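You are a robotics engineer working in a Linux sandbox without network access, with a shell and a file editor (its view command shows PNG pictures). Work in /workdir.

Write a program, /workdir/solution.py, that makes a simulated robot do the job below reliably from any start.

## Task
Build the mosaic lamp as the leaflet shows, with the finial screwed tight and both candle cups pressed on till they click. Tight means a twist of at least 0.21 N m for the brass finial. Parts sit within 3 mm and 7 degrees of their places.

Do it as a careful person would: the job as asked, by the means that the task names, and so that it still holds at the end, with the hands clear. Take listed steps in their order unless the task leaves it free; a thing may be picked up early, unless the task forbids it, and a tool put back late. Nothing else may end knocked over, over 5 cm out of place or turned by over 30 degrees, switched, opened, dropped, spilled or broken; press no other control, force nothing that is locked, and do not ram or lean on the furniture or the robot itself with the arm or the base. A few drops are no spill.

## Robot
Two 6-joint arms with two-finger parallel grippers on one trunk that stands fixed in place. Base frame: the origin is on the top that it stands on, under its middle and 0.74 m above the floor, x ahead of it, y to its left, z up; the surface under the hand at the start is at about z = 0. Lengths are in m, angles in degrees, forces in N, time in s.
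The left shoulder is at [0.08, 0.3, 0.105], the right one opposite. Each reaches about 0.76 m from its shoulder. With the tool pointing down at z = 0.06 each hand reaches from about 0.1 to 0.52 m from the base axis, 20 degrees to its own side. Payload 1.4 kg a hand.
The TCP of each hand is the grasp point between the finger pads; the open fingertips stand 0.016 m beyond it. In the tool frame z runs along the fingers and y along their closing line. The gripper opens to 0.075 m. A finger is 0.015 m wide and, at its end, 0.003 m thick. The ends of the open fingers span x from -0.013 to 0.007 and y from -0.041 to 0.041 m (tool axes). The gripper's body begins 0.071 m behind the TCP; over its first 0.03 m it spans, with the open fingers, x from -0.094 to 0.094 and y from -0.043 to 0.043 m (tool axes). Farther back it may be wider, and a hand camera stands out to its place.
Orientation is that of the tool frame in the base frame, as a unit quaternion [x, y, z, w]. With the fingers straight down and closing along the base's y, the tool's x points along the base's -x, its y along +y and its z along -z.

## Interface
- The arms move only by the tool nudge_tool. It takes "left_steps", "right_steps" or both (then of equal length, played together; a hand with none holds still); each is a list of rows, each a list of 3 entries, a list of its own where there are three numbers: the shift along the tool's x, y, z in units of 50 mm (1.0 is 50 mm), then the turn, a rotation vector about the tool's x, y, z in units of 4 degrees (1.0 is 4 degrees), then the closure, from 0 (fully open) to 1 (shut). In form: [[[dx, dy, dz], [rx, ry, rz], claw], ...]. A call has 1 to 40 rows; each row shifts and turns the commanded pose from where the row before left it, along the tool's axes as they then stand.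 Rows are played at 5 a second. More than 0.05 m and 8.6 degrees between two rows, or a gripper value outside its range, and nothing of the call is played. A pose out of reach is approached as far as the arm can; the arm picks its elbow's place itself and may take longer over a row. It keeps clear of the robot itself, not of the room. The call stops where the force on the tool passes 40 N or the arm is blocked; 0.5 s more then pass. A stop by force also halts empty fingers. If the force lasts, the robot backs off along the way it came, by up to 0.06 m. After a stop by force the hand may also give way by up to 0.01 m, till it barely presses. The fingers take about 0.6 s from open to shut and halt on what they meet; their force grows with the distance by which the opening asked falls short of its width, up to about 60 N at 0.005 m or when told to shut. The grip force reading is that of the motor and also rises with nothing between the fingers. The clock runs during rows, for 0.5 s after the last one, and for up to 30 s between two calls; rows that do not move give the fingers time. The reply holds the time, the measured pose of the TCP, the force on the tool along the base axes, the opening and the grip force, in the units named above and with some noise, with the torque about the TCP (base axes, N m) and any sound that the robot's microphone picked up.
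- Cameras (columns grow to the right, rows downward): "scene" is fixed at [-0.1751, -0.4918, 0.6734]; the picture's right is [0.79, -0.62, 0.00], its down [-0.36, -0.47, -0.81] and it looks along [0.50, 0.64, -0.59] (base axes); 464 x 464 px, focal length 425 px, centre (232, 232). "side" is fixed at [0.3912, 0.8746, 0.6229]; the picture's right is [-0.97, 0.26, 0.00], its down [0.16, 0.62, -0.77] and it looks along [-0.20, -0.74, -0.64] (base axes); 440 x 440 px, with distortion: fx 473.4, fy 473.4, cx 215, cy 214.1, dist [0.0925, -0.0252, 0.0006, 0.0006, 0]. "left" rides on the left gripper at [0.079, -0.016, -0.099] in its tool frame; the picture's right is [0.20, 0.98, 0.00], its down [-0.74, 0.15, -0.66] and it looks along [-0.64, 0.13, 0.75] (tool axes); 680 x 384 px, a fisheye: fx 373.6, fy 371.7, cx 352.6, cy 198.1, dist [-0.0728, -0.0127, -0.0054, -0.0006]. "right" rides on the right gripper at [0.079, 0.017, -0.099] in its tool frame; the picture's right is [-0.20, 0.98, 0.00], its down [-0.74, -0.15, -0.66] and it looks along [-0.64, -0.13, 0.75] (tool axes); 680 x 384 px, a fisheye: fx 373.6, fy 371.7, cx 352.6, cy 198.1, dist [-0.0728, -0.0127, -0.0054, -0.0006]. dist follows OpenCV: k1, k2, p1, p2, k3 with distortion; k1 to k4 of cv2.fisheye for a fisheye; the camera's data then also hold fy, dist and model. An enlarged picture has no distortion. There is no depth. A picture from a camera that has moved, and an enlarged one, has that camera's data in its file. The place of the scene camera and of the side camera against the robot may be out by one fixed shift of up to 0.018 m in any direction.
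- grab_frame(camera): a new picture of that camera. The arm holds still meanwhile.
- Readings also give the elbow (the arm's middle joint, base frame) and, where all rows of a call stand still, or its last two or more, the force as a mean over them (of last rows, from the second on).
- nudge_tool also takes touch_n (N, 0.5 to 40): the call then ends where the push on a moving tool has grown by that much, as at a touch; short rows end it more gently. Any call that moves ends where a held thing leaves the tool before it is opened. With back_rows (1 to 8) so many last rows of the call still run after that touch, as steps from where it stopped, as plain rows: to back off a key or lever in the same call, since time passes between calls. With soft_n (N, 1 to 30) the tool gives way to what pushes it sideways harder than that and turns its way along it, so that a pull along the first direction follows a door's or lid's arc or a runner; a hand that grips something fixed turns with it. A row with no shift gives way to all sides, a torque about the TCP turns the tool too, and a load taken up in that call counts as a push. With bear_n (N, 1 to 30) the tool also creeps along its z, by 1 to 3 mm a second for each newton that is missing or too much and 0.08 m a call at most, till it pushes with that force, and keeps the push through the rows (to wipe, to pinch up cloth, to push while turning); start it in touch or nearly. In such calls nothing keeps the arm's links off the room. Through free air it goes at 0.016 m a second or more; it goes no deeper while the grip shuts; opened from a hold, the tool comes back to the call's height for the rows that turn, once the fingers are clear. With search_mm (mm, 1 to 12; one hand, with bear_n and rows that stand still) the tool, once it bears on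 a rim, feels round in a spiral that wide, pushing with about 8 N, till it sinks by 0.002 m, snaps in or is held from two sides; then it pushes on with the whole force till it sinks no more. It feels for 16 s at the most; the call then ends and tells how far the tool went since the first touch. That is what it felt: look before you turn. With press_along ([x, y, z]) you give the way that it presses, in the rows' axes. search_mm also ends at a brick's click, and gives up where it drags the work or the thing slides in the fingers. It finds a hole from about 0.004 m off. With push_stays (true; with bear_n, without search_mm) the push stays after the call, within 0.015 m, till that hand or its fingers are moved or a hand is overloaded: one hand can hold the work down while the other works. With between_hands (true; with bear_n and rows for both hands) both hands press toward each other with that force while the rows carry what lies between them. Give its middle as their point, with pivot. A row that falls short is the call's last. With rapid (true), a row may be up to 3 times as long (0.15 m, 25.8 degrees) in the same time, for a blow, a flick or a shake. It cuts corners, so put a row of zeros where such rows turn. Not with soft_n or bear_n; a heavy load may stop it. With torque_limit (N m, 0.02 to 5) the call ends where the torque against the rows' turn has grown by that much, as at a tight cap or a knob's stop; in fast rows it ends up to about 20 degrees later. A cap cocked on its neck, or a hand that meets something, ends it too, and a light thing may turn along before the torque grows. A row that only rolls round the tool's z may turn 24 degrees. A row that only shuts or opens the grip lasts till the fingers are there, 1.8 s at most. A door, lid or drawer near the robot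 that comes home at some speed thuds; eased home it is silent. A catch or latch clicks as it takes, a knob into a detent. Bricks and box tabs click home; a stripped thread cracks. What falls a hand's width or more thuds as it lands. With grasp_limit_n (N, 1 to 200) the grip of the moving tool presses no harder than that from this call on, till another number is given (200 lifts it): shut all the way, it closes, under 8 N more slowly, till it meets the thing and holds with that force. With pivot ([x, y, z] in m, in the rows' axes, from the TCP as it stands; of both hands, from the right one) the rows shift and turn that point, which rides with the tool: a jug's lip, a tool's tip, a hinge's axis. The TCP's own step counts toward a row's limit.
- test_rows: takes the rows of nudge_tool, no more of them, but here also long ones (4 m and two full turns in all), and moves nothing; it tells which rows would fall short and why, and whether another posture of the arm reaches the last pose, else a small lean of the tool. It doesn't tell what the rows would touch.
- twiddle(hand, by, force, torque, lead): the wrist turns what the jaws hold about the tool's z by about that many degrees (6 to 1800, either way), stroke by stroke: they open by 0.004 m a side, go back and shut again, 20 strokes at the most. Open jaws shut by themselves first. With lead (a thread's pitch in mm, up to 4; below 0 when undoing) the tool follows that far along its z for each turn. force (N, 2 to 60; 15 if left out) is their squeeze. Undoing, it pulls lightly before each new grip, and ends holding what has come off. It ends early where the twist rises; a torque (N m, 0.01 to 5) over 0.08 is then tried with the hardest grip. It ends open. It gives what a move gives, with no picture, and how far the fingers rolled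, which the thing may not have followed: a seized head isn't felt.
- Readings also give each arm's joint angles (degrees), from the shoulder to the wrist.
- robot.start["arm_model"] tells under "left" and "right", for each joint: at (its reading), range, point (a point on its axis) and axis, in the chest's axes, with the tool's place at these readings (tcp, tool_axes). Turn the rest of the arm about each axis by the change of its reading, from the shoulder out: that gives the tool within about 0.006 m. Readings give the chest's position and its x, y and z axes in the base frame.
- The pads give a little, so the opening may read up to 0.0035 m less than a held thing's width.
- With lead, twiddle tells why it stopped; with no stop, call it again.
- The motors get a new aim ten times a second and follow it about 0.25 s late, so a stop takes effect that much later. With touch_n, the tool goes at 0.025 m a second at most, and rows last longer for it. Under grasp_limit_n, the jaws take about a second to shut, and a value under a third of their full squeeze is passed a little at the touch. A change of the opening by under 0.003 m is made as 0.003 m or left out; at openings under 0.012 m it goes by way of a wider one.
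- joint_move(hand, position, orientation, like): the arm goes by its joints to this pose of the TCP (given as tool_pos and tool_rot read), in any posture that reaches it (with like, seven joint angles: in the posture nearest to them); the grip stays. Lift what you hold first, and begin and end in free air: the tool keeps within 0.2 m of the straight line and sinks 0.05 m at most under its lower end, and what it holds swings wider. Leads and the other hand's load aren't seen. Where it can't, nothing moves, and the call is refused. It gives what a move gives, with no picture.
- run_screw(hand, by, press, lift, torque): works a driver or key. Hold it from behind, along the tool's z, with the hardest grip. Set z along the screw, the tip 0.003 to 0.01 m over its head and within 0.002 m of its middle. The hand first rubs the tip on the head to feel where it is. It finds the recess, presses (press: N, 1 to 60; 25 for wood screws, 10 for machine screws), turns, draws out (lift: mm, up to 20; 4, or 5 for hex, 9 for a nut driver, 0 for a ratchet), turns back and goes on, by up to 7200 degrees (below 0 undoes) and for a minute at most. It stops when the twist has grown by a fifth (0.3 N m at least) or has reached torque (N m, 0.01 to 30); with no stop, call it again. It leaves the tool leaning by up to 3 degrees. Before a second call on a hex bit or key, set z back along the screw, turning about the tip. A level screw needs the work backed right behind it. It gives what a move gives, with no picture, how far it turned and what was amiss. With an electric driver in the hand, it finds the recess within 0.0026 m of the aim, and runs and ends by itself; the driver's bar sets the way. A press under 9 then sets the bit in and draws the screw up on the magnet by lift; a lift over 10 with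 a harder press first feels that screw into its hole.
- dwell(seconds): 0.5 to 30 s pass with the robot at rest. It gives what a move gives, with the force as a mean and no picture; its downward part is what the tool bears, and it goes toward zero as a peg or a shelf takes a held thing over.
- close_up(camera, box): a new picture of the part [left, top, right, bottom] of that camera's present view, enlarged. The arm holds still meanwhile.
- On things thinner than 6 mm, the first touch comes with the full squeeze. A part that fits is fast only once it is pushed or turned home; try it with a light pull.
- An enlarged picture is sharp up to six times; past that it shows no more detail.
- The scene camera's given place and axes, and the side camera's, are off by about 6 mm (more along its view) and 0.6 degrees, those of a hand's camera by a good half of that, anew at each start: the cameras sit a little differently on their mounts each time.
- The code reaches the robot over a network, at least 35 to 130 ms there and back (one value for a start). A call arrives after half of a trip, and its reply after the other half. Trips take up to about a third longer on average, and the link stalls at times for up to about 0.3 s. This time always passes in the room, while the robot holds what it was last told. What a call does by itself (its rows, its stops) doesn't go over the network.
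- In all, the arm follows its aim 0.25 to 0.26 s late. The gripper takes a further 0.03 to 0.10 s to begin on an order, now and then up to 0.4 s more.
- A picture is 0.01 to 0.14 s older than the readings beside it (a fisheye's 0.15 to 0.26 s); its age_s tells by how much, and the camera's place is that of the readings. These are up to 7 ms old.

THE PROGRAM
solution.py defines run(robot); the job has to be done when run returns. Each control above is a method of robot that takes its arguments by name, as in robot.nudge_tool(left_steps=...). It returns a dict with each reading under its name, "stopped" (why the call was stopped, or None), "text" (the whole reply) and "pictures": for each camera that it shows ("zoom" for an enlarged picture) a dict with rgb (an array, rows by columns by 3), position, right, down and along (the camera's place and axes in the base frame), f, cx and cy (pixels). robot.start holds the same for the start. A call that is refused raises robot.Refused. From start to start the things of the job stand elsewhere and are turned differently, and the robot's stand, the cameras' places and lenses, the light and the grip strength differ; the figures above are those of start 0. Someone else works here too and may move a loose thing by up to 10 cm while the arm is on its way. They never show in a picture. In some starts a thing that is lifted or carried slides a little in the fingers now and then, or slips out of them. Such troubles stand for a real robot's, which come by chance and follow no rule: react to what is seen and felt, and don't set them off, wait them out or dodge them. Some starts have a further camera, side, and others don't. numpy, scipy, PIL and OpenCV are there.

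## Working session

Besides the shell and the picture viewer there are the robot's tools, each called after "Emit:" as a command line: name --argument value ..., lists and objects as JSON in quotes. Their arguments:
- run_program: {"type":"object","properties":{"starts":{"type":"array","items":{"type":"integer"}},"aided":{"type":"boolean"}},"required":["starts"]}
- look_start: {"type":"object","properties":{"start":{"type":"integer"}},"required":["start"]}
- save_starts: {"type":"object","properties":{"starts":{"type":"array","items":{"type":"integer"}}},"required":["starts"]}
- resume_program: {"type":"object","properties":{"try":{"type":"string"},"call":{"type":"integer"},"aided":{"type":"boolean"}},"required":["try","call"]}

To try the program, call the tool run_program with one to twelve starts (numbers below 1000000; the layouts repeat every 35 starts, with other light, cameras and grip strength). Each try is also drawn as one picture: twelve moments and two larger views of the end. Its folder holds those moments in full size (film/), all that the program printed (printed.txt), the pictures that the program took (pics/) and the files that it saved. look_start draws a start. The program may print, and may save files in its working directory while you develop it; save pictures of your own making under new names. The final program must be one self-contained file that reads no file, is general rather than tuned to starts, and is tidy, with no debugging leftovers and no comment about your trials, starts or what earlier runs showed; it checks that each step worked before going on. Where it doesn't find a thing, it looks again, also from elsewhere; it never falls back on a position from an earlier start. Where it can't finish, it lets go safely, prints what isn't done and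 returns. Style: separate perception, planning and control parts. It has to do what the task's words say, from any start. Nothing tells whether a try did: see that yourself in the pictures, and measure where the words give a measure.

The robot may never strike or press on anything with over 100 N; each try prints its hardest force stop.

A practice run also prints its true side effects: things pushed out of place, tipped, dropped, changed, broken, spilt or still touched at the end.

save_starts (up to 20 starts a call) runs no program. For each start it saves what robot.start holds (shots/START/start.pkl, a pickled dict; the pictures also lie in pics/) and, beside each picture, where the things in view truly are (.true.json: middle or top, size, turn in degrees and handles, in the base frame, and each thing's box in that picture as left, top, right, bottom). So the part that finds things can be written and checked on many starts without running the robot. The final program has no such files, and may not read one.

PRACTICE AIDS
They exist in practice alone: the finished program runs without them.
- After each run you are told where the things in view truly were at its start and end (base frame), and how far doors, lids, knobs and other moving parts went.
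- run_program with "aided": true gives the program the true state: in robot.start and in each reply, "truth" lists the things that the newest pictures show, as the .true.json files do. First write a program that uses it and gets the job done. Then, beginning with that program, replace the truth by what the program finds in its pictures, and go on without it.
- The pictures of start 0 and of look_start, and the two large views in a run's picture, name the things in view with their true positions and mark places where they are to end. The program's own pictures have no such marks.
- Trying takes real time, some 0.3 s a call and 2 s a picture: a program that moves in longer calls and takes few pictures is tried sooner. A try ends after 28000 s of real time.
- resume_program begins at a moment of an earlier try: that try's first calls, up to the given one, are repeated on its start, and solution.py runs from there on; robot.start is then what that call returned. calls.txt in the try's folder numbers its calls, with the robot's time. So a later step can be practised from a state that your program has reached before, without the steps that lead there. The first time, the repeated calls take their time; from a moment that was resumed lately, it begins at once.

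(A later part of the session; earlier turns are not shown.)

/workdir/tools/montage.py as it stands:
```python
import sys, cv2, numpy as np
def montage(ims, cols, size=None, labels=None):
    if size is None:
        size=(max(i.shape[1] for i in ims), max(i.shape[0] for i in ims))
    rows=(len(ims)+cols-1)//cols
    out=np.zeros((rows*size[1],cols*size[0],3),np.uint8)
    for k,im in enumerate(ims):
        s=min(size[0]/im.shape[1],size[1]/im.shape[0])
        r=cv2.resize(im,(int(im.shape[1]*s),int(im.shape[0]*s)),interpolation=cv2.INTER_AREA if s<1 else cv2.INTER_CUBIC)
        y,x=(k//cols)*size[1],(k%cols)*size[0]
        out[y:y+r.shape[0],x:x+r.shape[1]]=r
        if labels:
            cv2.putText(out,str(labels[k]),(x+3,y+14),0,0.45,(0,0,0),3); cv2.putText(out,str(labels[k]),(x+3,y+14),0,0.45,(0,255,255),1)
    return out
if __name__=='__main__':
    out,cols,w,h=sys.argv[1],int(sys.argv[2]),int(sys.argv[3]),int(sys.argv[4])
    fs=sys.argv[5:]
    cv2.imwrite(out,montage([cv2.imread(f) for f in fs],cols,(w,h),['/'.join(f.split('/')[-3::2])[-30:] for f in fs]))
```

```bash
cd /workdir && wc -l src/* && cat src/00_head.py src/10_* | head -400
```

```text
    24 src/00_head.py
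   142 src/10_geometry.py
   151 src/20_shapes.py
    80 src/21_parts.py
   196 src/30_vision.py
    91 src/31_search.py
   157 src/35_map.py
   314 src/38_scene.py
   348 src/50_plan.py
   199 src/60_control.py
   155 src/65_skills.py
   450 src/80_job.py
  2307 total
"""Builds the mosaic lamp of the leaflet with a two-armed robot.

The hand cameras find every part by fitting its outline.  The same fits calibrate the
arms, so that the true place of the fingers, of what they hold and of the lamp is known
to a fraction of a millimetre.  Each step is checked before the next one begins.

Parts of this file: geometry, perception, planning, control, the job.
Lengths are in metres and angles in radians, unless a name or a comment says otherwise.
"""
from dataclasses import dataclass, field, replace
from itertools import chain, islice, pairwise, product

import cv2
import numpy as np
from scipy.linalg import block_diag
from scipy.spatial import ConvexHull, KDTree
from scipy.spatial.transform import Rotation

MM = 0.001
DEG = np.pi / 180
UP = np.array([0.0, 0.0, 1.0])
HANDS = ("left", "right")


# ======================================================================================
# Geometry: poses and the arms' kinematics
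# ======================================================================================

def pose(position=(0, 0, 0), turn=None):
    """A 4 x 4 pose from a position and a rotation vector or matrix."""
    result = np.eye(4)
    result[:3, 3] = position
    if turn is not None:
        turn = np.asarray(turn, float)
        result[:3, :3] = turn if turn.ndim == 2 else cv2.Rodrigues(turn)[0]
    return result


def inverse(frame):
    return pose(-frame[:3, :3].T @ frame[:3, 3], frame[:3, :3].T)


def apply(frame, points):
    return np.asarray(points) @ frame[:3, :3].T + frame[:3, 3]


def moved(frame, shift, turn=(0, 0, 0)):
    """The pose shifted, and turned about its own origin, along its parent's axes."""
    return pose(frame[:3, 3] + shift, pose(turn=turn)[:3, :3] @ frame[:3, :3])


def difference(a, b):
    """The shift and turn, as one 6-vector, that bring pose b to pose a (see moved)."""
    turn = Rotation.from_matrix(a[:3, :3] @ b[:3, :3].T).as_rotvec()
    return np.r_[a[:3, 3] - b[:3, 3], turn]


def unit(vectors):
    return vectors / np.maximum(np.linalg.norm(vectors, axis=-1, keepdims=True), 1e-12)


def length(vector):
    return float(np.linalg.norm(vector))


def turn_between(a, b):
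    """The shortest rotation vector that turns direction a into direction b."""
    axis = np.cross(a, b)
    return unit(axis) * np.arctan2(length(axis), np.dot(a, b))


def tilt_of(frame):
    return float(np.arccos(np.clip(frame[2, 2], -1, 1)))


def yaw_of(frame):
    return float(np.arctan2(frame[1, 0], frame[0, 0]))


def wrap(angle, period=2 * np.pi):
    return (angle + period / 2) % period - period / 2


def covariance(shift, turn):
    return np.diag([shift] * 3 + [turn] * 3) ** 2


def lever(arm):
    """Maps a shift and turn about one point to the same motion about a point `arm` away."""
    result = np.eye(6)
    result[:3, 3:] = np.cross(arm, np.eye(3))
    return result


# Joint angles count from: upper arm upright, forearm ahead, fingers down.  Each link is
# the way to a joint from the one before, and that joint's axis.
ARM_BASE = {"left": np.array([0.06, 0.3, 0.105]), "right": np.array([0.06, -0.3, 0.105])}
LINKS = (((0, 0, 0), 2), ((0.02, 0, 0), 1), ((0, 0, 0.264), 1), ((0.245, 0, 0.06), 1),
         ((0, 0, -0.074), 0), ((0, 0, 0), 2))
FLANGE = pose((-0.044, 0, -0.1663), np.diag([-1.0, 1.0, -1.0]))
LINK_RADIUS = 0.047
JOINT_LOW = np.array([-148, -88, -88, -178, -88, -118]) * DEG
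JOINT_HIGH = np.array([148, 118, 85, -2, 88, 118]) * DEG


def arm_chain(hand, joints):
    """The tool's pose, and a point on each joint's axis with that axis."""
    frame, points, axes = pose(ARM_BASE[hand]), [], []
    for angle, (way, axis) in zip(joints, LINKS):
        frame = frame @ pose(way, np.eye(3)[axis] * angle)
        points.append(frame[:3, 3])
        axes.append(frame[:3, axis])
    return frame @ FLANGE, np.array(points), np.array(axes)


def tool_pose(hand, joints):
    return arm_chain(hand, joints)[0]


def jacobian(hand, joints):
    """The tool's shift and turn for each joint's turn (6 x 6)."""
    tool, points, axes = arm_chain(hand, joints)
    return np.vstack([np.cross(axes, tool[:3, 3] - points).T, axes.T])


def weight_levers(hand, joints):
    """The lever with which the hand's weight turns each joint."""
    tool, points, axes = arm_chain(hand, joints)
    return -np.cross(axes, apply(tool, (-0.04, 0, -0.085)) - points)[:, 2]


def link_balls(hand, joints):
    """The middles of balls of LINK_RADIUS that take up the elbow, forearm and wrist."""
    _, (_, shoulder, elbow, wrist, hub, _), axes = arm_chain(hand, joints)
    return np.vstack([np.linspace(shoulder, elbow, 7)[4:], np.linspace(elbow, wrist, 7)[1:],
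                      hub + np.outer((0, 0.035, 0.07), axes[4])])


def joints_for(hand, tool):
    """The elbow-up joint angles for a tool pose, or None if it is too far away."""
    wrist = tool @ inverse(FLANGE)
    x, y, z = wrist[:3, 3] - ARM_BASE[hand]
    swing = np.arctan2(y, x)
    rest = pose(turn=-swing * UP)[:3, :3] @ wrist[:3, :3]
    pitch = np.arctan2(rest[0, 2], rest[2, 2])
    upper, fore, drop = (length(LINKS[i][0]) for i in (2, 3, 4))
    out = np.hypot(x, y) - LINKS[1][0][0] + drop * np.sin(pitch)
    up = z + drop * np.cos(pitch)
    reach = np.hypot(out, up)
    if not 0.05 < reach < upper + fore - 0.002:
        return None
    shoulder = np.arctan2(out, up) - np.arccos(
        (upper ** 2 + reach ** 2 - fore ** 2) / (2 * upper * reach))
    forearm = np.arctan2(LINKS[3][0][2], LINKS[3][0][0]) - np.arctan2(
        up - upper * np.cos(shoulder), out - upper * np.sin(shoulder))
    return np.array([swing, shoulder, forearm - shoulder, pitch - forearm,
                     -np.arcsin(np.clip(rest[1, 2], -1, 1)), np.arctan2(rest[1, 0], rest[1, 1])])


def joint_room(joints, least_elbow=-np.pi):
    """How far the joint nearest to its end is from it; below 0 if out of reach."""
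    if joints is None:
        return -np.pi
    return float(min(*(joints - JOINT_LOW), *(JOINT_HIGH - joints), joints[2] - least_elbow))
```

```bash
cd /workdir && ls src dev tools runs | head -150 && cat dev/lib.py && cat dev/t_fall.py && cat tools/build.py
```

```text
dev:
base0.py
e1.py
e2.py
e3.py
ed.py
final_candidate_1.py
fing.py
fitk.py
fits.py
lib.py
moves.py
prof.py
prof2.py
prof3.py
rect.py
say.sh
sfm.py
shim.py
survey.py
t_boot.py
t_brk.py
t_brk2.py
t_conf.py
t_cup.py
t_det.py
t_drift.py
t_end.py
t_fall.py
t_feas.py
t_grip.py
t_line.py
t_links.py
t_lying.py
t_map.py
t_near.py
t_near2.py
t_near3.py
t_plan.py
t_probe.py
t_probe2.py
t_round.py
t_route.py
t_s.py
t_shade.py
t_shade2.py
t_surv.py
t_tight.py
t_tw.py
t_var.py
trace.py
x_go.py
x_old.py
x_probe.py
x_screw.py
x_skew.py
x_strip.py
x_tip.py
x_tipdata.py
x_tipgo.py
x_tiptest.py
x_wall.py

runs:
003_start0
004_start1
004_start9
005_start9
006_start9
007_start1
007_start9
008_start1
008_start3
008_start4
008_start5
008_start7
008_start9
009_start3
010_start10
010_start3
010_start7
011_start7
012_start7
013_start11
013_start12
013_start13
013_start14
013_start15
013_start2
014_start11
015_start11
015_start13
015_start15
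015_start16
015_start18
015_start19
015_start21
015_start24
015_start25
015_start28
016_start24
017_start0
017_start11
017_start21
017_start25
017_start3
018_start17
018_start20
018_start22
018_start23
018_start26
018_start27
018_start29
018_start3
018_start6
018_start8
019_start135
019_start136
019_start137
019_start138
019_start139
019_start140
019_start141
019_start142
019_start144
019_start145
019_start147
019_start149
020_start1015
020_start1016
020_start1022
020_start1030
020_start1034
020_start1041
020_start1045
020_start1046
020_start1047
020_start1049
021_start1030
022_start1030
022_start135
022_start20
022_start3
023_start1030
023_start211
023_start217
023_start235
023_start26
023_start30
023_start31
import sys,glob,pickle; sys.path[:0]=['/workdir/tools','/workdir/dev']
from montage import montage
for _f in sorted(glob.glob('/workdir/src/*.py')): exec(compile(open(_f).read(),_f,'exec'))
np.set_printoptions(precision=2,suppress=True,linewidth=200)
def draw(pic,fits,S=1,crop=None,extra=()):
    im=cv2.resize(pic.rgb[...,::-1],None,fx=S,fy=S,interpolation=cv2.INTER_CUBIC); allp=[]
    for f in fits:
        if f is None: continue
        o,px,n,way,st,w=f.dbg[:6]; p=(o.at(f.pose)[0]+.5)*S-.5; allp.append(p)
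        for a,b in zip(p,w): cv2.circle(im,tuple((a*16).astype(int)),14,(0,255,0) if b>.35 else (255,0,255),-1,cv2.LINE_AA,4)
    for P in extra:
        for a in (pic.project(P)+.5)*S-.5: cv2.circle(im,tuple((a*16).astype(int)),14,(255,255,0),-1,cv2.LINE_AA,4)
    if crop and allp:
        p=np.vstack(allp); lo=np.maximum(p.min(0)-crop,0).astype(int); hi=(p.max(0)+crop).astype(int); im=im[lo[1]:hi[1],lo[0]:hi[0]]
    return im
_CK=None; exec(open('/workdir/dev/shim.py').read()); np.set_printoptions(precision=2)

_LOGS={}
def log_of(run):
    if run not in _LOGS:
        L=_LOGS[run]=pickle.load(open(f'/workdir/runs/{run}/log.pkl','rb')); L['C']={c[0]:c for c in L['calls']}
        ns=[c[0] for c in L['calls'] if c[1] in('grab_frame','close_up') and 'refused' not in c[3]]
        fs=sorted([f for f in glob.glob(f'/workdir/runs/{run}/pics/*.png') if '/000_' not in f],key=lambda f:int(f.split('/')[-1].split('_')[0]))
        L['pic']=dict(zip(ns,fs[-len(ns):]))
    return _LOGS[run]
def picture_of(run,n):
    L=log_of(run); c=L['C'][n]; d=dict(c[3]['pictures']['zoom' if c[1]=='close_up' else c[2]['camera']]); d['rgb']=cv2.imread(L['pic'][n])[...,::-1].copy(); p=Picture(d); p.call=n; return p
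def job_of(run,step):
    _D['robot']=None; job=_U(_io.BytesIO(log_of(run)['ck'][step][1])).load(); job.scene.estimate.improve(); return job
_JOBS={}
def context_of(run,n):
    """picture, true camera pose, hand screens"""
    L=log_of(run)
    if run not in _JOBS: _JOBS[run]=job_of(run,max(L['ck']))
    est=_JOBS[run].scene.estimate; h=L['C'][n][2]['camera']; q=[e[3]['q'] for e in L['ev'] if e[0]=='move' and e[2]==h and e[1]<n][-1]
    return picture_of(run,n), est.tool(h,q)@est.mount(h), [(gripper_shape([c[3][h+'_opening'] for c in L['calls'] if c[0]<=n and h+'_opening' in c[3]][-1]),inverse(est.mount(h)))]
exec(open('dev/lib.py').read()); exec(open('dev/fits.py').read().split('\n',2)[2])
import time
run=sys.argv[1]; L=log_of(run); ims=[]
def look_of(n):
    pic,cam,scr=context_of(run,n); h=L['C'][n][2]['camera']; q=[e[3]['q'] for e in L['ev'] if e[0]=='move' and e[2]==h and e[1]<n][-1]
    return Look(pic,_JOBS[run].scene.estimate.new_view(h,q),scr)
D={}
for s in [e[2].split() for e in L['ev'] if e[0]=='say' and 'DATA' in e[2]]: D.setdefault(int(s[3]),[]).append(s)
for i,S in D.items():
    looks=[look_of(int(s[5])) for s in S]; sc=_JOBS[run].scene; part=sc.parts[i]; c=np.array(S[0][6:9],float); poses=[]
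    show=lambda at:'%.0f/%.0f%s'%(tilt_of(at)/DEG,np.arctan2(at[1,2],at[0,2])/DEG,((apply(at,part.shape.middle)-c)*1e3).round().astype(int))
    for s,look in zip(S,looks):
        t=time.time(); P=sc.fallen_places(look_of(int(s[4])),part); p=min(P+[c+.012],key=lambda p:length(p-c))
        F=sc.fallen_poses(look,part,p); poses+=F; print(part.kind,s[5],'%.1fs'%(time.time()-t),'%.2f'%_D['ev'][-1][3],*map(show,F))
    t=time.time()
    for at in poses[::3]:
        for g in (at,at@pose(UP*part.shape.solids[0].top,(0,np.pi,0))): print('     ',show(g),['%.2f %.0f'%(f.score,f.evidence) for f in (sc.fit_freely(l,part,g,3) for l in looks) if f])
    if poses: sc.settle(looks,part,poses)
    print('  ->',part.mark and show(sc.place(part)),'true tilt',S[0][10],'%.1fs'%(time.time()-t))
    ims+=[draw(l.picture,[sc.fit(l,part,.1)] if part.mark else []) for l in looks]; part.mark=None
sheet(ims,'/tmp/a.png',H=280)
"""build.py final | dev [extra.py] | resume RUN STEP extra.py"""
import sys,glob,pickle,zlib,base64
src=''.join(open(f).read() for f in sorted(glob.glob('/workdir/src/*.py'))); a=sys.argv[1:]
if a[0]=='final':
    out=''.join(l for l in src.splitlines(True) if '#DEV' not in l)
else:
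    ck=None; extra=a[1:]
    if a[0]=='resume':
        n,b=pickle.load(open(f'/workdir/runs/{a[1]}/log.pkl','rb'))['ck'][int(a[2])]; ck=(int(a[2]),n,base64.b64encode(zlib.compress(b))); extra=a[3:]; print('resume at call',n)
    out=src+''.join(open(f).read() for f in extra)+f'\n_CK={ck!r}\n'+open('/workdir/dev/shim.py').read()
compile(out,'solution.py','exec'); open('/workdir/solution.py','w').write(out); print(len(out.splitlines()),'lines')
```

```bash
cd /workdir && cat src/20_shapes.py src/21_parts.py src/30_vision.py
```

```text
# ======================================================================================
# Geometry: solids and the edges that they show
# ======================================================================================

class Lathe:
    """A solid of revolution about z.

    The profile lists (radius, height) in mm, from the bottom outward, upward and inward.
    A third number marks a corner that shows as an edge, and says how round it is, in mm.
    """
    CELL, BORDER = 0.1 * MM, 6 * MM

    def __init__(self, profile, x=0.0, blur=0.1):
        self.origin = np.array([x * MM, 0, 0])
        self.corners = np.array([corner[:2] for corner in profile]) * MM
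        self.blur = blur * MM
        self.radius, self.top = self.corners.max(0)
        self.bottom = self.corners[:, 1].min()
        circle = np.linspace(0, 2 * np.pi, 16, endpoint=False)
        self.hull = self.origin + np.array([(r * np.cos(angle), r * np.sin(angle), z)
                                            for r, z in self.corners for angle in circle])
        sides = np.roll(self.corners, -1, 0) - self.corners
        normals = unit(sides[:, ::-1] * [1, -1])
        rings, walls = [], []
        for i, (r, z) in enumerate(self.corners):
            sharp = len(profile[i]) > 2
            for angle in np.linspace(0, 2 * np.pi, int(2 * np.pi * r / MM), endpoint=False):
                rings.append([r, z, angle, *normals[i - 1], *normals[i], sharp,
                              profile[i][2] * MM if sharp else self.blur])
                rings[-1].append(i)  #DEV
            count = round(length(sides[i]) / MM) if normals[i, 0] > 0.05 else 0
            for share in (np.arange(count) + 0.5) / max(count, 1):
                walls.append([*(self.corners[i] + share * sides[i]), *normals[i]])
                walls[-1].append(i + share)  #DEV
        self.rings, self.walls = np.array(rings).T, np.array(walls).T
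        self.tags, self.rings, self.walls = (self.rings[-1], self.walls[-1]), self.rings[:-1], self.walls[:-1]  #DEV
        size = (self.corners.max(0) - [0, self.bottom] + 2 * self.BORDER) / self.CELL
        solid = np.zeros(size[::-1].astype(int), np.uint8)
        outline = (self.corners - [0, self.bottom] + self.BORDER) / self.CELL
        outline[self.corners[:, 0] == 0, 0] = 0
        cv2.fillPoly(solid, [outline.round().astype(np.int32)], 1)
        self.depths = self.CELL * (cv2.distanceTransform(1 - solid, cv2.DIST_L2, 5)
                                   - cv2.distanceTransform(solid, cv2.DIST_L2, 5))

    def distance(self, points):
        """Distance from the surface, below 0 inside; it levels off at BORDER."""
        x, y, z = np.moveaxis(points - self.origin, -1, 0)
        rows, columns = self.depths.shape
        row = np.clip((z - self.bottom + self.BORDER) / self.CELL + 0.5, 0, rows - 1)
        column = np.clip((np.hypot(x, y) + self.BORDER) / self.CELL + 0.5, 0, columns - 1)
        return self.depths[row.astype(int), column.astype(int)]

    def edges(self, eye):
        """Rows of point, direction and blur along the edges and the outline seen from eye."""
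        x, y, height = eye - self.origin
        away, bearing = max(np.hypot(x, y), 1e-6), np.arctan2(y, x)
        r, z, angle, r1, z1, r2, z2, sharp, blur = self.rings
        out, up = away * np.cos(angle - bearing) - r, height - z
        before, after = r1 * out + z1 * up > 0, r2 * out + z2 * up > 0
        cos, sin = np.cos(angle), np.sin(angle)
        found = [np.c_[r * cos, r * sin, z, -sin, cos, 0 * r, blur]
                 [np.where(sharp > 0, before | after, before != after)]]
        tags = [self.tags[0][np.where(sharp > 0, before | after, before != after)]]  #DEV
        r, z, nr, nz = self.walls
        grazing = (nr * r - nz * (height - z)) / (nr * away)
        for side in (-1, 1):
            angle = bearing + side * np.arccos(np.clip(grazing, -1, 1))
            cos, sin = np.cos(angle), np.sin(angle)
            found.append(np.c_[r * cos, r * sin, z, -nz * cos, -nz * sin, nr,
                               0 * r + self.blur][abs(grazing) < 1])
            tags.append(self.tags[1][abs(grazing) < 1])  #DEV
        found = np.vstack(found)
        found[:, :3] += self.origin
        found = np.c_[found, np.concatenate(tags) + 100 * self.number]  #DEV
        return found

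    def hides(self, points, eye, margin):
        """Which points the solid, grown by margin, hides from the eye."""
        centre = self.origin + UP * (self.top + self.bottom) / 2
        extent = np.hypot(self.radius, (self.top - self.bottom) / 2) + abs(margin)
        rays = unit(eye - points)
        middle = ((centre - points) * rays).sum(1)
        miss = np.linalg.norm(points + rays * middle[:, None] - centre, axis=1)
        half = np.sqrt(np.maximum(extent ** 2 - miss ** 2, 0))
        near = np.maximum(middle - half, 3 * abs(margin))
        far = np.minimum(middle + half, np.linalg.norm(eye - points, axis=1))
        hit = far > near
        steps = near[hit, None] + np.outer((far - near)[hit], np.linspace(0, 1, 48) ** 1.5)
        hit[hit] = (self.distance(points[hit, None] + rays[hit, None] * steps[..., None])
                    < margin).any(1)
        return hit


class Block:
    """A convex solid, given by its corners in mm, and the lines on it that show as edges."""

    def __init__(self, corners, lines=(), spacing=1.0):
        self.hull = np.array(corners, float) * MM
        self.planes = np.unique(ConvexHull(self.hull).equations.round(7), axis=0)
        self.lines = np.reshape(
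            [np.r_[(start + share * (end - start)) * MM, unit(end - start), 0.1 * MM]
             for start, end in np.array(lines, float)
             for share in np.linspace(0.1, 0.9, round(length(end - start) / spacing))], (-1, 7))
        self.lines = np.c_[self.lines, -np.ones(len(self.lines))]  #DEV

    def edges(self, eye):
        return self.lines

    def hides(self, points, eye, margin):
        """Which points the solid, grown by margin, hides from the eye."""
        outside = points @ self.planes[:, :3].T + self.planes[:, 3] - margin
        leaving = (eye - points) @ self.planes[:, :3].T + 1e-15
        enter = np.where(leaving < 0, -outside / leaving, 0).max(1, initial=0)
        return enter < np.where(leaving > 0, -outside / leaving, 1).min(1, initial=1)


class Shape:
    """Solids that move as one.  It looks alike after each turn_period; 0 means round."""

    def __init__(self, *solids, turn_period=0.0):
        self.solids, self.turn_period = solids, turn_period
        self.hull = np.vstack([solid.hull for solid in solids])
        self.height = self.hull[:, 2].max()
        self.radius = np.hypot(*self.hull[:, :2].T).max()
        self.middle = UP * self.height / 2
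        for k, solid in enumerate(solids): solid.number = k  #DEV

    def lowest(self, at):
        return apply(at, self.hull)[:, 2].min()

    def lying(self, tilt, bearing):
        """The pose in which it touches z = 0, tilted so, with its middle over the origin."""
        at = pose(turn=Rotation.from_euler("yz", [tilt, bearing]).as_matrix()) @ pose(-self.middle)
        return moved(at, -UP * self.lowest(at))

    def standing(self, at):
        """The upright pose into which it settles from one in which it touches the ground."""
        return pose([*at[:2, 3], self.lowest(at)], UP * yaw_of(at))

    def edges(self, eye, most):
        found = thinned(np.vstack([solid.edges(eye) for solid in self.solids]), most)
        return found[~self.hides(found[:, :3], eye, -0.25 * MM)]

    def hides(self, points, eye, margin):
        return np.any([solid.hides(points, eye, margin) for solid in self.solids], axis=0)


def thinned(rows, most):
    return rows[np.linspace(0, len(rows) - 1, min(len(rows), most)).astype(int)]


# ======================================================================================
# Geometry: the lamp's parts and the gripper (sizes in mm)
# ======================================================================================

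def bead(radius, height, bore, chamfer):
    limit = np.arcsin(height / 2 / radius)
    ball = [(radius * np.cos(a), height / 2 + radius * np.sin(a))
            for a in np.linspace(-limit, limit, 15)]
    return Shape(Lathe([(bore, chamfer, 0.05), (bore + chamfer, 0, 0.05), (*ball[0], 0.05),
                        *ball[1:-1], (*ball[-1], 0.05), (bore + chamfer, height, 0.05),
                        (bore, height - chamfer, 0.05)]))


def square_bar(side, bottom, top, rounding=0.0):
    """A square bar that shows its upright edges and those of its top."""
    low, high, lid = ([(x * half, y * half, z) for x, y in ((1, 1), (-1, 1), (-1, -1), (1, -1))]
                      for half, z in ((side / 2 - rounding, bottom), (side / 2 - rounding, top),
                                      (side / 2, top)))
    return Block(low + high, [*zip(low, high), *zip(lid, lid[1:] + lid[:1])], spacing=0.4)


PEG_X = 80
PAD = [(0, 0), (13, 0), (13, 12, 0.05), (3.7, 12, 0.2), (3.7, 20, 0.1), (2.4, 21.5, 0.05),
       (0, 21.5)]
SHAPES = {
    "foot": Shape(
        Lathe([(0, 0.4), (62, 0.4), (62, 7.8, 0.05), (56, 11, 0.1), (51.8, 17), (42, 22.8),
               (33, 25, 0.1), (32, 29, 0.05), (0, 29)], blur=0.3),
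        Block(list(product((-4.5, 4.5), (-4.5, 4.5), (29, 121)))),
        Lathe([(0, 121), (3.8, 121), (3.8, 157), (2.8, 159, 0.05), (0, 159)], blur=0.2)),
    "bell": Shape(
        Lathe([(6.35, 0), (28, 0), (28, 9, 0.05), (24.5, 13.2), (20.4, 20.8), (14.8, 27.4),
               (13, 32, 0.05), (7.85, 32, 0.05), (6.35, 30.5, 0.05)], blur=0.15)),
    "blue bead": bead(21, 34, 6.35, 1.5),
    "collar": Shape(
        Lathe([(6.35, 1.5, 0.05), (7.85, 0, 0.05), (14, 0), (17, 2, 0.05), (17, 10, 0.05),
               (14, 12), (7.85, 12, 0.05), (6.35, 10.5, 0.05)], blur=0.15)),
    "bracket": Shape(
        Lathe([(0, 0), (13, 0), (13.5, 3), (13.5, 13), (13, 16, 0.05), (0, 16)], blur=0.3),
        Lathe(PAD, -PEG_X, blur=0.2), Lathe(PAD, PEG_X, blur=0.2),
        square_bar(8.7, 15.9, 16), turn_period=180 * DEG),
    "red bead": bead(15.5, 24, 4.5, 1.2),
    "finial": Shape(
        Lathe([(0, 9), (4.1, 9), (4.1, 0, 0.2), (10.9, 0, 0.3), (14.1, 5.4), (14.1, 16.8, 0.4),
               (4.7, 26.6, 0.1), (5.9, 30.6, 0.05), (0, 39.3)], blur=0.3)),
    "cup": Shape(
        Lathe([(0, 0), (10.6, 0), (10.6, 12), (27.1, 14.7), (28, 27, 0.05), (25.65, 26.9, 0.05),
               (24.8, 19.9, 0.15), (18.6, 19.95, 0.05), (18.6, 16), (0, 16)], blur=0.2)),
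    "candle": Shape(
        Lathe([(0, 0.3), (18, 0.3, 0.1), (18, 30.45, 0.05), (17.2, 32, 0.2), (0, 32)]),
        Lathe([(0, 31.5), (0.6, 31.5), (0.6, 38.5), (0, 38.5)], blur=0.05)),
    "shade": Shape(
        Lathe([(21.5, 0.6, 0.05), (24.1, 0.6, 0.05), (24.1, 8), (28.1, 20), (28.8, 34),
               (26.8, 48), (22.3, 62), (22.3, 70, 0.05), (19.6, 70, 0.05)], blur=0.4)),
}
SHOULDER = Shape(square_bar(7.95, -9, 0, rounding=0.14),
                 Block([(3.7 * np.cos(a), 3.7 * np.sin(a), z)
                        for a in np.arange(0, 360, 20) * DEG for z in (0.3, 38)]))
SHOULDER_HEIGHT = 121 * MM      # where the foot's square stem ends and its thread begins

OPEN = 0.075
PAD_MIDDLE = UP * 8 * MM
CAMERA_MOUNT = {"left": pose((0.079, -0.0164, -0.0995), (-0.5999, -0.4874, 1.3041)),
                "right": pose((0.079, 0.0164, -0.0995), (-0.5142, -0.6328, 1.6901))}


def gripper_shape(opening):
    """The fingers and the plate behind them as a hand's camera sees them, in the tool's frame."""
    solids = [Block(list(product((-90, 9), (-70, 70), (-61, -85))))]
    for side in (-1, 1):
        tip, nail, heel, waist, shoulder, web, root, base, back = [1, side, 1] * (np.array([
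            (6.1, 0, 15.2), (7, 2.5, 15.4), (-6.7, 0, 14.7), (7.3, 7.2, -12.3), (7.3, 22.7, -49.2),
            (-52.3, 1.9, -41.1), (7.3, 2.4, -64), (7.3, 23, -64), (-71, 2.4, -64)])
            + [0, opening / 2 / MM, 0])
        solids.append(Block([tip, nail, heel, waist, root, back],
                            [(nail, waist), (tip, heel), (heel, web), (tip, nail)]))
        solids.append(Block([waist, shoulder, base, root, back], [(waist, shoulder)]))
    return Shape(*solids, turn_period=360 * DEG)


# ======================================================================================
# Perception: fitting shapes to pictures
# ======================================================================================

class Picture:
    """One picture of a hand camera, plain (fisheye) or enlarged, with its lens."""

    def __init__(self, data):
        self.rgb = np.asarray(data["rgb"], np.uint8)
        self.focal = np.array([data["f"], data.get("fy", data["f"])], float)
        self.centre = np.array([data["cx"], data["cy"]], float) - 0.8
        self.size = np.array(self.rgb.shape[1::-1])
        self.angles = np.linspace(0, 1.3, 400)
        if data.get("model") == "fisheye":
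            self.radii = self.angles * np.polyval([*data["dist"][::-1], 1], self.angles ** 2)
        else:
            self.radii = np.tan(self.angles)
        self.read_pose = pose(data["position"], Rotation.from_matrix(np.c_[data["right"], data["down"], data["along"]]).as_matrix())  #DEV
        self.gradients = {}

    def project(self, points):
        """Pixels of points given in the camera's frame."""
        across = np.maximum(np.hypot(points[..., 0], points[..., 1]), 1e-12)
        radius = np.interp(np.arctan2(across, points[..., 2]), self.angles, self.radii)
        return self.centre + self.focal * points[..., :2] * (radius / across)[..., None]

    def rays(self, pixels):
        flat = (pixels - self.centre) / self.focal
        angle = np.interp(np.linalg.norm(flat, axis=-1), self.radii, self.angles)[..., None]
        return np.concatenate([unit(flat) * np.sin(angle), np.cos(angle)], -1)

    def shows(self, points, border=4):
        pixels = self.project(points)
        inside = (pixels > border) & (pixels < self.size - 1 - border)
        return inside.all(-1) & (unit(points)[..., 2] > 0.6)

    def box_round(self, points):
        """A square round those of the points that are in view; None if it takes up the view."""
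        pixels = self.project(points[self.shows(points, -10)])
        side = max(np.ptp(pixels, axis=0).max() + 40, 140) if len(pixels) else np.inf
        if side > self.size.min():
            return None
        corner = np.clip((pixels.min(0) + pixels.max(0) - side) / 2, 0, self.size - side)
        return [int(value) for value in (*corner, *(corner.astype(int) + side))]

    def edge_strength(self, pixels, normals, blur):
        """How much more the colour changes across than along each given edge, per pixel."""
        if blur not in self.gradients:
            smooth = cv2.GaussianBlur(np.sqrt(self.rgb + np.float32(20)), (0, 0), blur)
            dx, dy = (cv2.Scharr(smooth, -1, *order, scale=blur / 32) for order in ((1, 0), (0, 1)))
            self.gradients[blur] = np.dstack([(dx * dx - dy * dy).sum(2), (2 * dx * dy).sum(2)])
        tensor = cv2.remap(self.gradients[blur], pixels.astype(np.float32), None, cv2.INTER_CUBIC)
        x, y = normals[..., 0], normals[..., 1]
        return np.sqrt(np.maximum(tensor[..., 0] * (x * x - y * y) + tensor[..., 1] * 2 * x * y, 0))


@dataclass
class Fit:
    """A shape's pose in a camera's frame, as one picture shows it."""
    pose: np.ndarray
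    root: np.ndarray      # root @ difference(other pose, pose) + rest is the misfit in sigmas
    rest: np.ndarray
    score: float          # the share of the edges in view that were found
    seen: float           # the share of the edges that nothing else hides
    extent: int           # how many of them that is

    @property
    def evidence(self):
        """Grows with each edge that was found, and falls with each that was missed."""
        return (self.score - 0.4) * self.extent

    def blend(self, guess, spread):
        """The likeliest pose, given a guess and its covariance too, and by how many sigmas
        the fit differs from that guess."""
        misfit = self.root @ difference(guess, self.pose) + self.rest
        weighed = np.linalg.solve(np.eye(6) + self.root @ spread @ self.root.T, misfit)
        return (moved(guess, *(-spread @ self.root.T @ weighed).reshape(2, 3)),
                np.sqrt(misfit @ weighed))


class Outline:
    """The edges that a shape shows at a pose in a picture; screens are (thing, pose)."""

    def __init__(self, picture, shape, at, screens, most=300):
        edges = shape.edges(inverse(at)[:3, 3], 2 * most)
        points = apply(at, edges[:, :3])
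        free = picture.shows(points)
        for screen, where in screens:
            back = inverse(where)
            free[free] = ~screen.hides(apply(back, points[free]), back[:3, 3], 0.8 * MM)
        self.picture, self.seen, self.extent = picture, free.mean(), free.sum()
        self.edges = thinned(edges[free], most)

    def at(self, frame):
        """Pixels, normals, their change with the pose, and pixels per metre of the edges."""
        points = apply(frame, self.edges[:, :3])
        pixels = self.picture.project(points)
        slopes = (self.picture.project(points[:, None] + 1e-5 * np.eye(3)) - pixels[:, None]) / 1e-5
        along = np.einsum("ni,nij->nj", self.edges[:, 3:6] @ frame[:3, :3].T, slopes)
        normals = unit(along[:, ::-1] * [1, -1])
        by_shift = np.einsum("nij,nj->ni", slopes, normals)
        change = np.c_[by_shift, np.cross(points - frame[:3, 3], by_shift)]
        return pixels, normals, change, np.linalg.norm(by_shift, axis=1)


def slide_to_edges(outline, at, reach):
    """The pose slid across the line of sight, by up to reach, to where edges match best."""
    picture = outline.picture
    pixels, normals, _, scale = outline.at(at)
    pick = slice(None, None, max(1, len(pixels) // 120))
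    span = reach * np.median(scale)
    blur = 1.0 if span < 24 else 2.0 if span < 60 else 3.0
    steps = np.arange(-np.ceil(span / blur), np.ceil(span / blur) + 1) * blur
    shifts = np.array([s for s in product(steps, steps) if np.hypot(*s) <= span + blur])
    strength = picture.edge_strength(pixels[pick, None] + shifts, normals[pick, None], blur)
    match = (strength / (strength + 0.6)).mean(0)
    best = shifts[np.argmax(match * (1 - 0.15 * (shifts ** 2).sum(1) / (span + blur) ** 2))]
    middle = apply(at, outline.edges[:, :3].mean(0))
    return moved(at, picture.rays(picture.project(middle) + best) * length(middle) - middle)


def nearest_edges(picture, pixels, normals, window, blur):
    """For each model edge the way, in pixels along its normal, to an edge, and its strength."""
    steps = np.linspace(-1.5, 1.5, 25) * window[:, None]
    strength = picture.edge_strength(pixels[:, None] + steps[..., None] * normals[:, None],
                                     normals[:, None], blur)
    left, middle, right = strength[:, :-2], strength[:, 1:-1], strength[:, 2:]
    appeal = np.sqrt(middle) * np.exp(-0.5 * (steps[:, 1:-1] / window[:, None]) ** 2)
    appeal *= (middle >= left) & (middle > right)
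    best = np.arange(len(pixels)), appeal.argmax(1)
    bend = np.maximum(2 * middle[best] - left[best] - right[best], 1e-6)
    way = steps[:, 1:-1][best] + np.clip((right[best] - left[best]) / bend, -1, 1) * window / 16
    return way, middle[best] * (appeal[best] > 0)


def model_error(at, pixels, scale, blur):
    """The covariance of a fit's errors that do not average out over its edges."""
    size = length(pixels.std(0))
    along = at[:3, 3] * (0.002 + (0.2 + 0.5 * blur.mean()) / size)
    across = 0.05 * MM + 0.15 / np.median(scale)
    return block_diag(np.outer(along, along) + across ** 2 * np.eye(3),
                      (0.2 * DEG + 0.4 / size) ** 2 * np.eye(3))


def fit_shape(picture, shape, guess, spread, screens=(), reach=0.0):
    """Fits a shape to a picture, from a guessed pose in the camera's frame.

    spread is the guess's covariance (6 x 6) and reach how far to look across the line of
    sight first.  Gives None if too little of the shape is in view.
    """
    at, prior = guess, np.linalg.inv(spread)
    outline = Outline(picture, shape, at, screens)
    if reach and len(outline.edges) >= 20:
        at = slide_to_edges(outline, at, reach)
    for window, renew in ((1.0, reach > 0), (0.8, False), (0.5, True), (0.3, False), (0.2, True),
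                          (0.15, False), (0.15, False)):
        if renew:
            outline = Outline(picture, shape, at, screens)
        if len(outline.edges) < 20:
            return None
        pixels, normals, change, scale = outline.at(at)
        blur = outline.edges[:, 6] * scale
        span = 1 + window * (1 + MM * scale)
        way, strength = nearest_edges(picture, pixels, normals, span + blur,
                                      0.7 if window < 0.6 else 1.0)
        sigma = np.hypot(0.3 * span, blur)
        clear = strength ** 2 / (strength ** 2 + 0.2 ** 2)
        step, off = np.zeros(6), difference(at, guess)
        for _ in range(4):
            agree = 1 / (1 + ((way - change @ step) / (1.5 * sigma)) ** 2) ** 2
            rows = change * (0.1 * clear * agree / sigma ** 2)[:, None]
            knowledge = rows.T @ change
            step = np.linalg.solve(knowledge + prior, rows.T @ way - prior @ off)
        at = moved(at, step[:3], step[3:])
    root = np.linalg.cholesky(knowledge + np.diag([1, 1, 1, 0.01, 0.01, 0.01])).T
    rest = np.linalg.solve(root.T, knowledge @ step - rows.T @ way)
    doubt = np.linalg.inv(np.linalg.cholesky(
        np.eye(6) + root @ model_error(at, pixels, scale, blur) @ root.T))
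    score = float((clear * np.sqrt(agree)).mean())
    fit = Fit(at, doubt @ root, doubt @ rest, score, outline.seen, outline.extent)
    fit.dbg = (outline, pixels, normals, way, strength, agree * clear, change, step)  #DEV
    return fit


def other_guesses(shape, guess, step):
    """Poses in a camera's frame that a fit from this guess would not get to: some steps
    nearer or farther and, unless the shape is round, turned."""
    yaws = np.arange(-10, 11, 2) * DEG if shape.turn_period else []
    return [*(moved(guess, unit(guess[:3, 3]) * step * count) for count in (-2, -1, 1, 2)),
            *(guess @ pose(turn=UP * yaw) for yaw in yaws)]


def best_of(fits):
    return max(filter(None, fits), key=lambda fit: fit.score, default=None)
```

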